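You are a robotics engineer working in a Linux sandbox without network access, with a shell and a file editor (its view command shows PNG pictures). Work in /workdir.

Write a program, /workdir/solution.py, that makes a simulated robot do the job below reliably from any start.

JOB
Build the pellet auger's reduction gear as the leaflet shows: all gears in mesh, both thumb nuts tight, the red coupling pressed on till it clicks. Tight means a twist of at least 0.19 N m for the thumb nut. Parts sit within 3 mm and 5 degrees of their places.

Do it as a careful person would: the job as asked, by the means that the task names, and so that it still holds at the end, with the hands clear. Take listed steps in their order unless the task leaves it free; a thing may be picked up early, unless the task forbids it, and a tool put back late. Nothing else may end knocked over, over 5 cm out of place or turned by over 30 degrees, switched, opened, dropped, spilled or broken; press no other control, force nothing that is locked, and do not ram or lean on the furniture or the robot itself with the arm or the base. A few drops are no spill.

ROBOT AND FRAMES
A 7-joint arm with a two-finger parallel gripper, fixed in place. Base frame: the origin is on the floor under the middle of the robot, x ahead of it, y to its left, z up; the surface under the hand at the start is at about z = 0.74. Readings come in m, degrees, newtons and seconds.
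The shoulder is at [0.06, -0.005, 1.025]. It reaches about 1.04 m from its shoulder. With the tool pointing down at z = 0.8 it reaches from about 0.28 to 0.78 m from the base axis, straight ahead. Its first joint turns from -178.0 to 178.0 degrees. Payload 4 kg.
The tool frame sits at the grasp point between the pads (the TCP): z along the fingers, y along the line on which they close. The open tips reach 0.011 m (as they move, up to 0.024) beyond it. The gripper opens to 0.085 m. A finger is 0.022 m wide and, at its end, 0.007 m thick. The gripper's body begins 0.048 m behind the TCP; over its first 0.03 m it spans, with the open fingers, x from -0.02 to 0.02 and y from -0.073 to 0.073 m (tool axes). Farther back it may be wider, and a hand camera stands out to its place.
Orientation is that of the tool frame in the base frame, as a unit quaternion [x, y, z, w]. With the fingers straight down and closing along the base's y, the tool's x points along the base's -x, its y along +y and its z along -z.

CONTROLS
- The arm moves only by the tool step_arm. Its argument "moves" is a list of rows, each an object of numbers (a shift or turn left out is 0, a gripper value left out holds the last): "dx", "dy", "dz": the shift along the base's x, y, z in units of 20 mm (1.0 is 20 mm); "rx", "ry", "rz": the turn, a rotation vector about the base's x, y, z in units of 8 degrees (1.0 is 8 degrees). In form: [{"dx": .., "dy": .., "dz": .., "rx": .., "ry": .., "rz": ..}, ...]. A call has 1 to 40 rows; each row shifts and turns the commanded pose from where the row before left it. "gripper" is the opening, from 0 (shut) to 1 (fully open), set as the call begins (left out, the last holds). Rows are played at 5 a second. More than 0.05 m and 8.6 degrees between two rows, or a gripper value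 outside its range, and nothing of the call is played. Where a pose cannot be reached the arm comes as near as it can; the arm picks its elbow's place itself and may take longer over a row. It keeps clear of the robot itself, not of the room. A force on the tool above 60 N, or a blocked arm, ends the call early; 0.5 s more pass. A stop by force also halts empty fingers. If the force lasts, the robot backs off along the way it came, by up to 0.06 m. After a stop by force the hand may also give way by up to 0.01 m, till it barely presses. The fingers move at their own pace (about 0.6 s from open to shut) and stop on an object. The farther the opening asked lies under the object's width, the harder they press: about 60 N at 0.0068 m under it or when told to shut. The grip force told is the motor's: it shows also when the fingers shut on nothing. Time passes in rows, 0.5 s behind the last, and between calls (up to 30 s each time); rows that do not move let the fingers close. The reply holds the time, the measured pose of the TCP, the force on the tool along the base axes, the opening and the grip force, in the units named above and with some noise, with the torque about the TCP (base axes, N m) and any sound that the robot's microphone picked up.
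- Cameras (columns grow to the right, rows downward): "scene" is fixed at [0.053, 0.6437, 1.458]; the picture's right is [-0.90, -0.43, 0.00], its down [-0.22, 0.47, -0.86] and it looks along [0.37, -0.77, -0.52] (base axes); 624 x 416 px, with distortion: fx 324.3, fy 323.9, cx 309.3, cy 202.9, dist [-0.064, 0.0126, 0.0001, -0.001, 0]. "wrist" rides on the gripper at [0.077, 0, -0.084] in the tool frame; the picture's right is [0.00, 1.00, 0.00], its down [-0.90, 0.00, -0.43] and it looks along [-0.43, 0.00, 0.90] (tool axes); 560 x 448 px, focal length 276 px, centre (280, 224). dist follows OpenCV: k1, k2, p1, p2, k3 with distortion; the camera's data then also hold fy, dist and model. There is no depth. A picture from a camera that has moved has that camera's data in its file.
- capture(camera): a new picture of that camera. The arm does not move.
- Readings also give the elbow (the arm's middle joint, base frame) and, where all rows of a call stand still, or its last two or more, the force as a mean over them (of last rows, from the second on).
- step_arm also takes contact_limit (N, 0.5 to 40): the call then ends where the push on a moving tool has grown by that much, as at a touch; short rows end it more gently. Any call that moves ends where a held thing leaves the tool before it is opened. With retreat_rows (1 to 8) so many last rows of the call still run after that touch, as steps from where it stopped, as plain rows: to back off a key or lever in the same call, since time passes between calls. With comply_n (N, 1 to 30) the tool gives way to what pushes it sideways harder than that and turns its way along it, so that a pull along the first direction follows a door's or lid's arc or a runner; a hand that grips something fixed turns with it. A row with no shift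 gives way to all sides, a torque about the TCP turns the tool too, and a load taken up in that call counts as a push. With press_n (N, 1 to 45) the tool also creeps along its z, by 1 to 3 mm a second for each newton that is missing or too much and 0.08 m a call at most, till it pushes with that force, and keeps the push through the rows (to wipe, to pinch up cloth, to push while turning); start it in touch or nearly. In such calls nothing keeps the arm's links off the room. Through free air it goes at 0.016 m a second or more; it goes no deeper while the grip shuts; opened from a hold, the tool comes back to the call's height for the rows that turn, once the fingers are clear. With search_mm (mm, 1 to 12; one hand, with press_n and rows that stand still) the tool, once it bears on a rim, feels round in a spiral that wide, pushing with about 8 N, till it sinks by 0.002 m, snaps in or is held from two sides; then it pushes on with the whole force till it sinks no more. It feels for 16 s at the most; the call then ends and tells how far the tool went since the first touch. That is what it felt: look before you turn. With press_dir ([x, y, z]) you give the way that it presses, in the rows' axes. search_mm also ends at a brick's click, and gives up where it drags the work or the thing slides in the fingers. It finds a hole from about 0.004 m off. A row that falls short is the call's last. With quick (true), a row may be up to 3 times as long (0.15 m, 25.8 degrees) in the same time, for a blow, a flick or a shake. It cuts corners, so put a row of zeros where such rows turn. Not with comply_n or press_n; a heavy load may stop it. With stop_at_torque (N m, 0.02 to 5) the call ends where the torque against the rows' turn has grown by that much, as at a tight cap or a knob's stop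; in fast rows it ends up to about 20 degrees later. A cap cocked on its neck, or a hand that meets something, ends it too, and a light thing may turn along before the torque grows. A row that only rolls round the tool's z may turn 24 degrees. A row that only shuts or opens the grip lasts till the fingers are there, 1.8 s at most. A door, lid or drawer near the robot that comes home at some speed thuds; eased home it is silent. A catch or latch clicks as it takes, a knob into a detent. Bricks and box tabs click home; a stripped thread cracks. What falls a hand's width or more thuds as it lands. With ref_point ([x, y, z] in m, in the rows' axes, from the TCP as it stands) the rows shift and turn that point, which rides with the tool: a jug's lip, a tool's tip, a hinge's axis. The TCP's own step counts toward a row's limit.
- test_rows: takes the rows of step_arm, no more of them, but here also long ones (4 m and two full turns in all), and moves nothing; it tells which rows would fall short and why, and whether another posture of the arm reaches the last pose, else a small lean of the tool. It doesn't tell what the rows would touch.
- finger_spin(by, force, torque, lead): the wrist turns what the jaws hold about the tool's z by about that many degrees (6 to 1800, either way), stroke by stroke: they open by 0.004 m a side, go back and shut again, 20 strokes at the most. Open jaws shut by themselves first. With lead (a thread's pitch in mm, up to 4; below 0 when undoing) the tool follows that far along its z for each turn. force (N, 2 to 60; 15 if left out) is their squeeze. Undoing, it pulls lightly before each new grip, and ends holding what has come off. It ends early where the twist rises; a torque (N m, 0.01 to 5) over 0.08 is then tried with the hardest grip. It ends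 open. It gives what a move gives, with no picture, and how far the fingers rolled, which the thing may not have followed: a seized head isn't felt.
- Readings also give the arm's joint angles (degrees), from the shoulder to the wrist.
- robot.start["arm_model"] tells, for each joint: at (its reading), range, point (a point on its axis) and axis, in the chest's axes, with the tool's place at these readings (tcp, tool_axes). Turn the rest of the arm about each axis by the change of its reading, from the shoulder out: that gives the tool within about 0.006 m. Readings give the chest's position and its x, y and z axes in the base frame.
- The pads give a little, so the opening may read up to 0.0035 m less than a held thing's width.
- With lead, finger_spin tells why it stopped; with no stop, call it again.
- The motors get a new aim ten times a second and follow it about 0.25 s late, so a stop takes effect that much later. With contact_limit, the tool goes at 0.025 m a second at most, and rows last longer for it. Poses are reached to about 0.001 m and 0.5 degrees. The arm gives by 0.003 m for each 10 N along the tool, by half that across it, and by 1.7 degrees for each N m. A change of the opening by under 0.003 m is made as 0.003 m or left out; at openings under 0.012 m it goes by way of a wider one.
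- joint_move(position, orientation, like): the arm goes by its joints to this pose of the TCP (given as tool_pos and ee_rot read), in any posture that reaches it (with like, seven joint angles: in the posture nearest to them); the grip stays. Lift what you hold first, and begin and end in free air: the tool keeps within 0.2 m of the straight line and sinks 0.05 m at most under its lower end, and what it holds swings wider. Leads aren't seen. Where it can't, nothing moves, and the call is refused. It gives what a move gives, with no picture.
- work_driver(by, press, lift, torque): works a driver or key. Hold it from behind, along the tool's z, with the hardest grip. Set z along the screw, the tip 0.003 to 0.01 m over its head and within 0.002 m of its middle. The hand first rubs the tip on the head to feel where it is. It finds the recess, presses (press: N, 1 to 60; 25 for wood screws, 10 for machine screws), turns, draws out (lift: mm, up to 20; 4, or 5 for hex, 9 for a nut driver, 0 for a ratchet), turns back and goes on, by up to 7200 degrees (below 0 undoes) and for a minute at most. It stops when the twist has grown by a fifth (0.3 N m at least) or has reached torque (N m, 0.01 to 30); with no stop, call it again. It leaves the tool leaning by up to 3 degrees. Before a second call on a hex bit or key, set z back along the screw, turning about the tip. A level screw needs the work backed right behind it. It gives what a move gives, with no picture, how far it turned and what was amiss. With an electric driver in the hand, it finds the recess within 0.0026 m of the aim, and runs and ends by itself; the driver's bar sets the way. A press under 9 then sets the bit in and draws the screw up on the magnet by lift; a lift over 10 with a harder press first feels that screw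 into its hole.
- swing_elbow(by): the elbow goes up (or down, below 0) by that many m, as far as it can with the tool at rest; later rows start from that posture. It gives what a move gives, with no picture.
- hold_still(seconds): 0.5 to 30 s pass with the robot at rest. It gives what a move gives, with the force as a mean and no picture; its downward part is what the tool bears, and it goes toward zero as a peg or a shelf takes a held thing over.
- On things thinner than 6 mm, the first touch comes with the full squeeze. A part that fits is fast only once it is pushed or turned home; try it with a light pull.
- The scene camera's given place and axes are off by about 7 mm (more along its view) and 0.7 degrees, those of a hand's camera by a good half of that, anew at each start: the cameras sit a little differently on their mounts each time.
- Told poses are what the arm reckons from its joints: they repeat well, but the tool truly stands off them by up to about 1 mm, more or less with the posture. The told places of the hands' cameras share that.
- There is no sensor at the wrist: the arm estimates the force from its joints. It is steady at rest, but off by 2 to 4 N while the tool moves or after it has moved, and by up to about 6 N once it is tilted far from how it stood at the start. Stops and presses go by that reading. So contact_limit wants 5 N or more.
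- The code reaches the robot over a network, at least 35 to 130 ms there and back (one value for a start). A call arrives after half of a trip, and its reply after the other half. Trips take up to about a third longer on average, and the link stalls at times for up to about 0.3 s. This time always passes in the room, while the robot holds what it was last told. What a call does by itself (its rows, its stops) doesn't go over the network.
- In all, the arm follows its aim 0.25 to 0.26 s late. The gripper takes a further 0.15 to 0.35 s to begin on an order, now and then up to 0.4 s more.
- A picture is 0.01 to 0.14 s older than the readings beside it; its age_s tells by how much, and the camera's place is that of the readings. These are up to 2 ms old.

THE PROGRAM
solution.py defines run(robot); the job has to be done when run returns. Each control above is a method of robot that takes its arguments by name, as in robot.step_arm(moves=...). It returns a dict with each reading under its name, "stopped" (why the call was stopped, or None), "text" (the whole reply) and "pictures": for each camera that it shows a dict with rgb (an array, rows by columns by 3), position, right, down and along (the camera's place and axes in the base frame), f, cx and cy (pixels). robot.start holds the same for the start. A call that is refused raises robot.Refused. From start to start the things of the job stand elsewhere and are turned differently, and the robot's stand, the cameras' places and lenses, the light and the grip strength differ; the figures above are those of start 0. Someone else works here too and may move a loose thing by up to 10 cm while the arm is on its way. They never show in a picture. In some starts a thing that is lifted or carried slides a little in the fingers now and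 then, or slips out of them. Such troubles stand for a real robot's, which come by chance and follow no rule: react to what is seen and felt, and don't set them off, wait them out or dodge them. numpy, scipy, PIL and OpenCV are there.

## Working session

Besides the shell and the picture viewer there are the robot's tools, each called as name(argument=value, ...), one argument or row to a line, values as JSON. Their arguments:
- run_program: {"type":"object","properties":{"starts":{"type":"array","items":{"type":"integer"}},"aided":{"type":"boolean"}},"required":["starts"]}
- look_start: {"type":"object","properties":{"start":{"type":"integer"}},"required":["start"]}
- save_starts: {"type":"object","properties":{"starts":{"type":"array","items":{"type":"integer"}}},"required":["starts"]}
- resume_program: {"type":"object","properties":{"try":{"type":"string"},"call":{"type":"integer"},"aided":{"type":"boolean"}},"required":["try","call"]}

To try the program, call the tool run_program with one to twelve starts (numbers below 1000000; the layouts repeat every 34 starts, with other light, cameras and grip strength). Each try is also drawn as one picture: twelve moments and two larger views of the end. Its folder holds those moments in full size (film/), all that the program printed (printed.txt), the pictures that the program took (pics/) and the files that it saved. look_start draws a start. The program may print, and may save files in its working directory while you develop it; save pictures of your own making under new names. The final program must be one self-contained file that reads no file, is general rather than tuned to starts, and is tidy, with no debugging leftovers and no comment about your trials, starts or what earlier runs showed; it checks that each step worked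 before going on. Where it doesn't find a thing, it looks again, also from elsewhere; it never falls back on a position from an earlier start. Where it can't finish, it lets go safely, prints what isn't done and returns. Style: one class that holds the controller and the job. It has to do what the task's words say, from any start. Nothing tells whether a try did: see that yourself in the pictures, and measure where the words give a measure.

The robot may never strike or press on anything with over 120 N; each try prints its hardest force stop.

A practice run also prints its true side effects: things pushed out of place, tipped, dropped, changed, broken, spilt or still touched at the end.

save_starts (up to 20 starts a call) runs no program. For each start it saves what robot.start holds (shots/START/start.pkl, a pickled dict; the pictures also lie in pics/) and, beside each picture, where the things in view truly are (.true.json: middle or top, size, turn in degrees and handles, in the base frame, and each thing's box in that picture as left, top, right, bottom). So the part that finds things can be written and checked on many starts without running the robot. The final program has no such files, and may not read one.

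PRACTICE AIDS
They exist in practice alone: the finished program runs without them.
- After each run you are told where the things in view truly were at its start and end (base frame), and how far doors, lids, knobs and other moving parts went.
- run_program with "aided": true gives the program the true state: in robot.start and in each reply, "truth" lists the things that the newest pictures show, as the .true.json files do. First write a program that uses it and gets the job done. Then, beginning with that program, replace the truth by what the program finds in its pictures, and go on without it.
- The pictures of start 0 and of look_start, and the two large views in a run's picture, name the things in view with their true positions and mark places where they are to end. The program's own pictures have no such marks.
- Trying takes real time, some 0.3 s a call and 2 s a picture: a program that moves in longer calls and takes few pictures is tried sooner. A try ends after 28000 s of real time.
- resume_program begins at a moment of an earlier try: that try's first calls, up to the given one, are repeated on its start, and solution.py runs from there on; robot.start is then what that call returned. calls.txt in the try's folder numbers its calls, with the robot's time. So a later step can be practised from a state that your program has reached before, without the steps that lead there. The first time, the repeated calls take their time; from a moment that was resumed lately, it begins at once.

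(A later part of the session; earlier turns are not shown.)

View /workdir/tmp/final_hidden3.png

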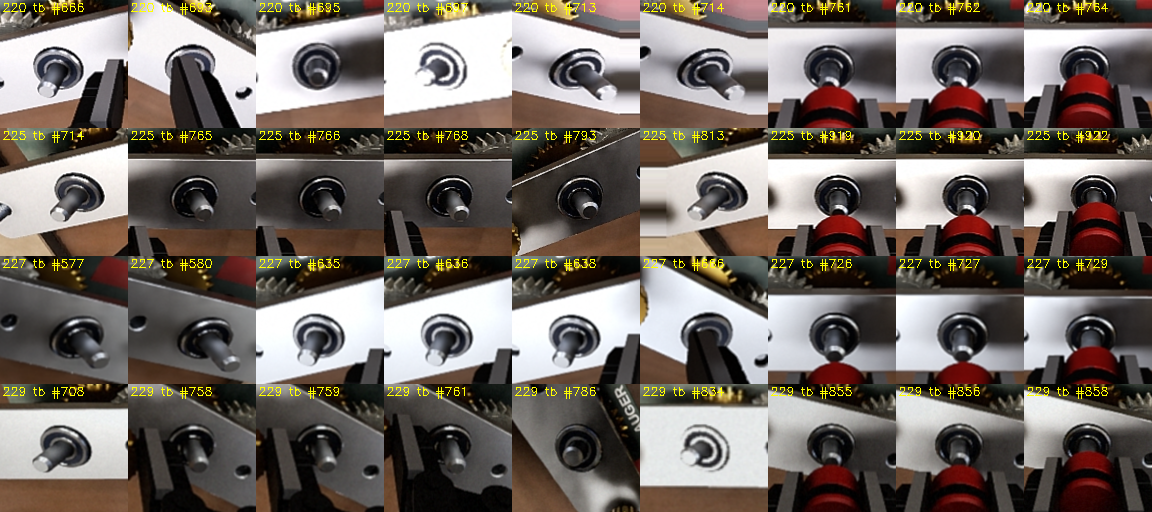

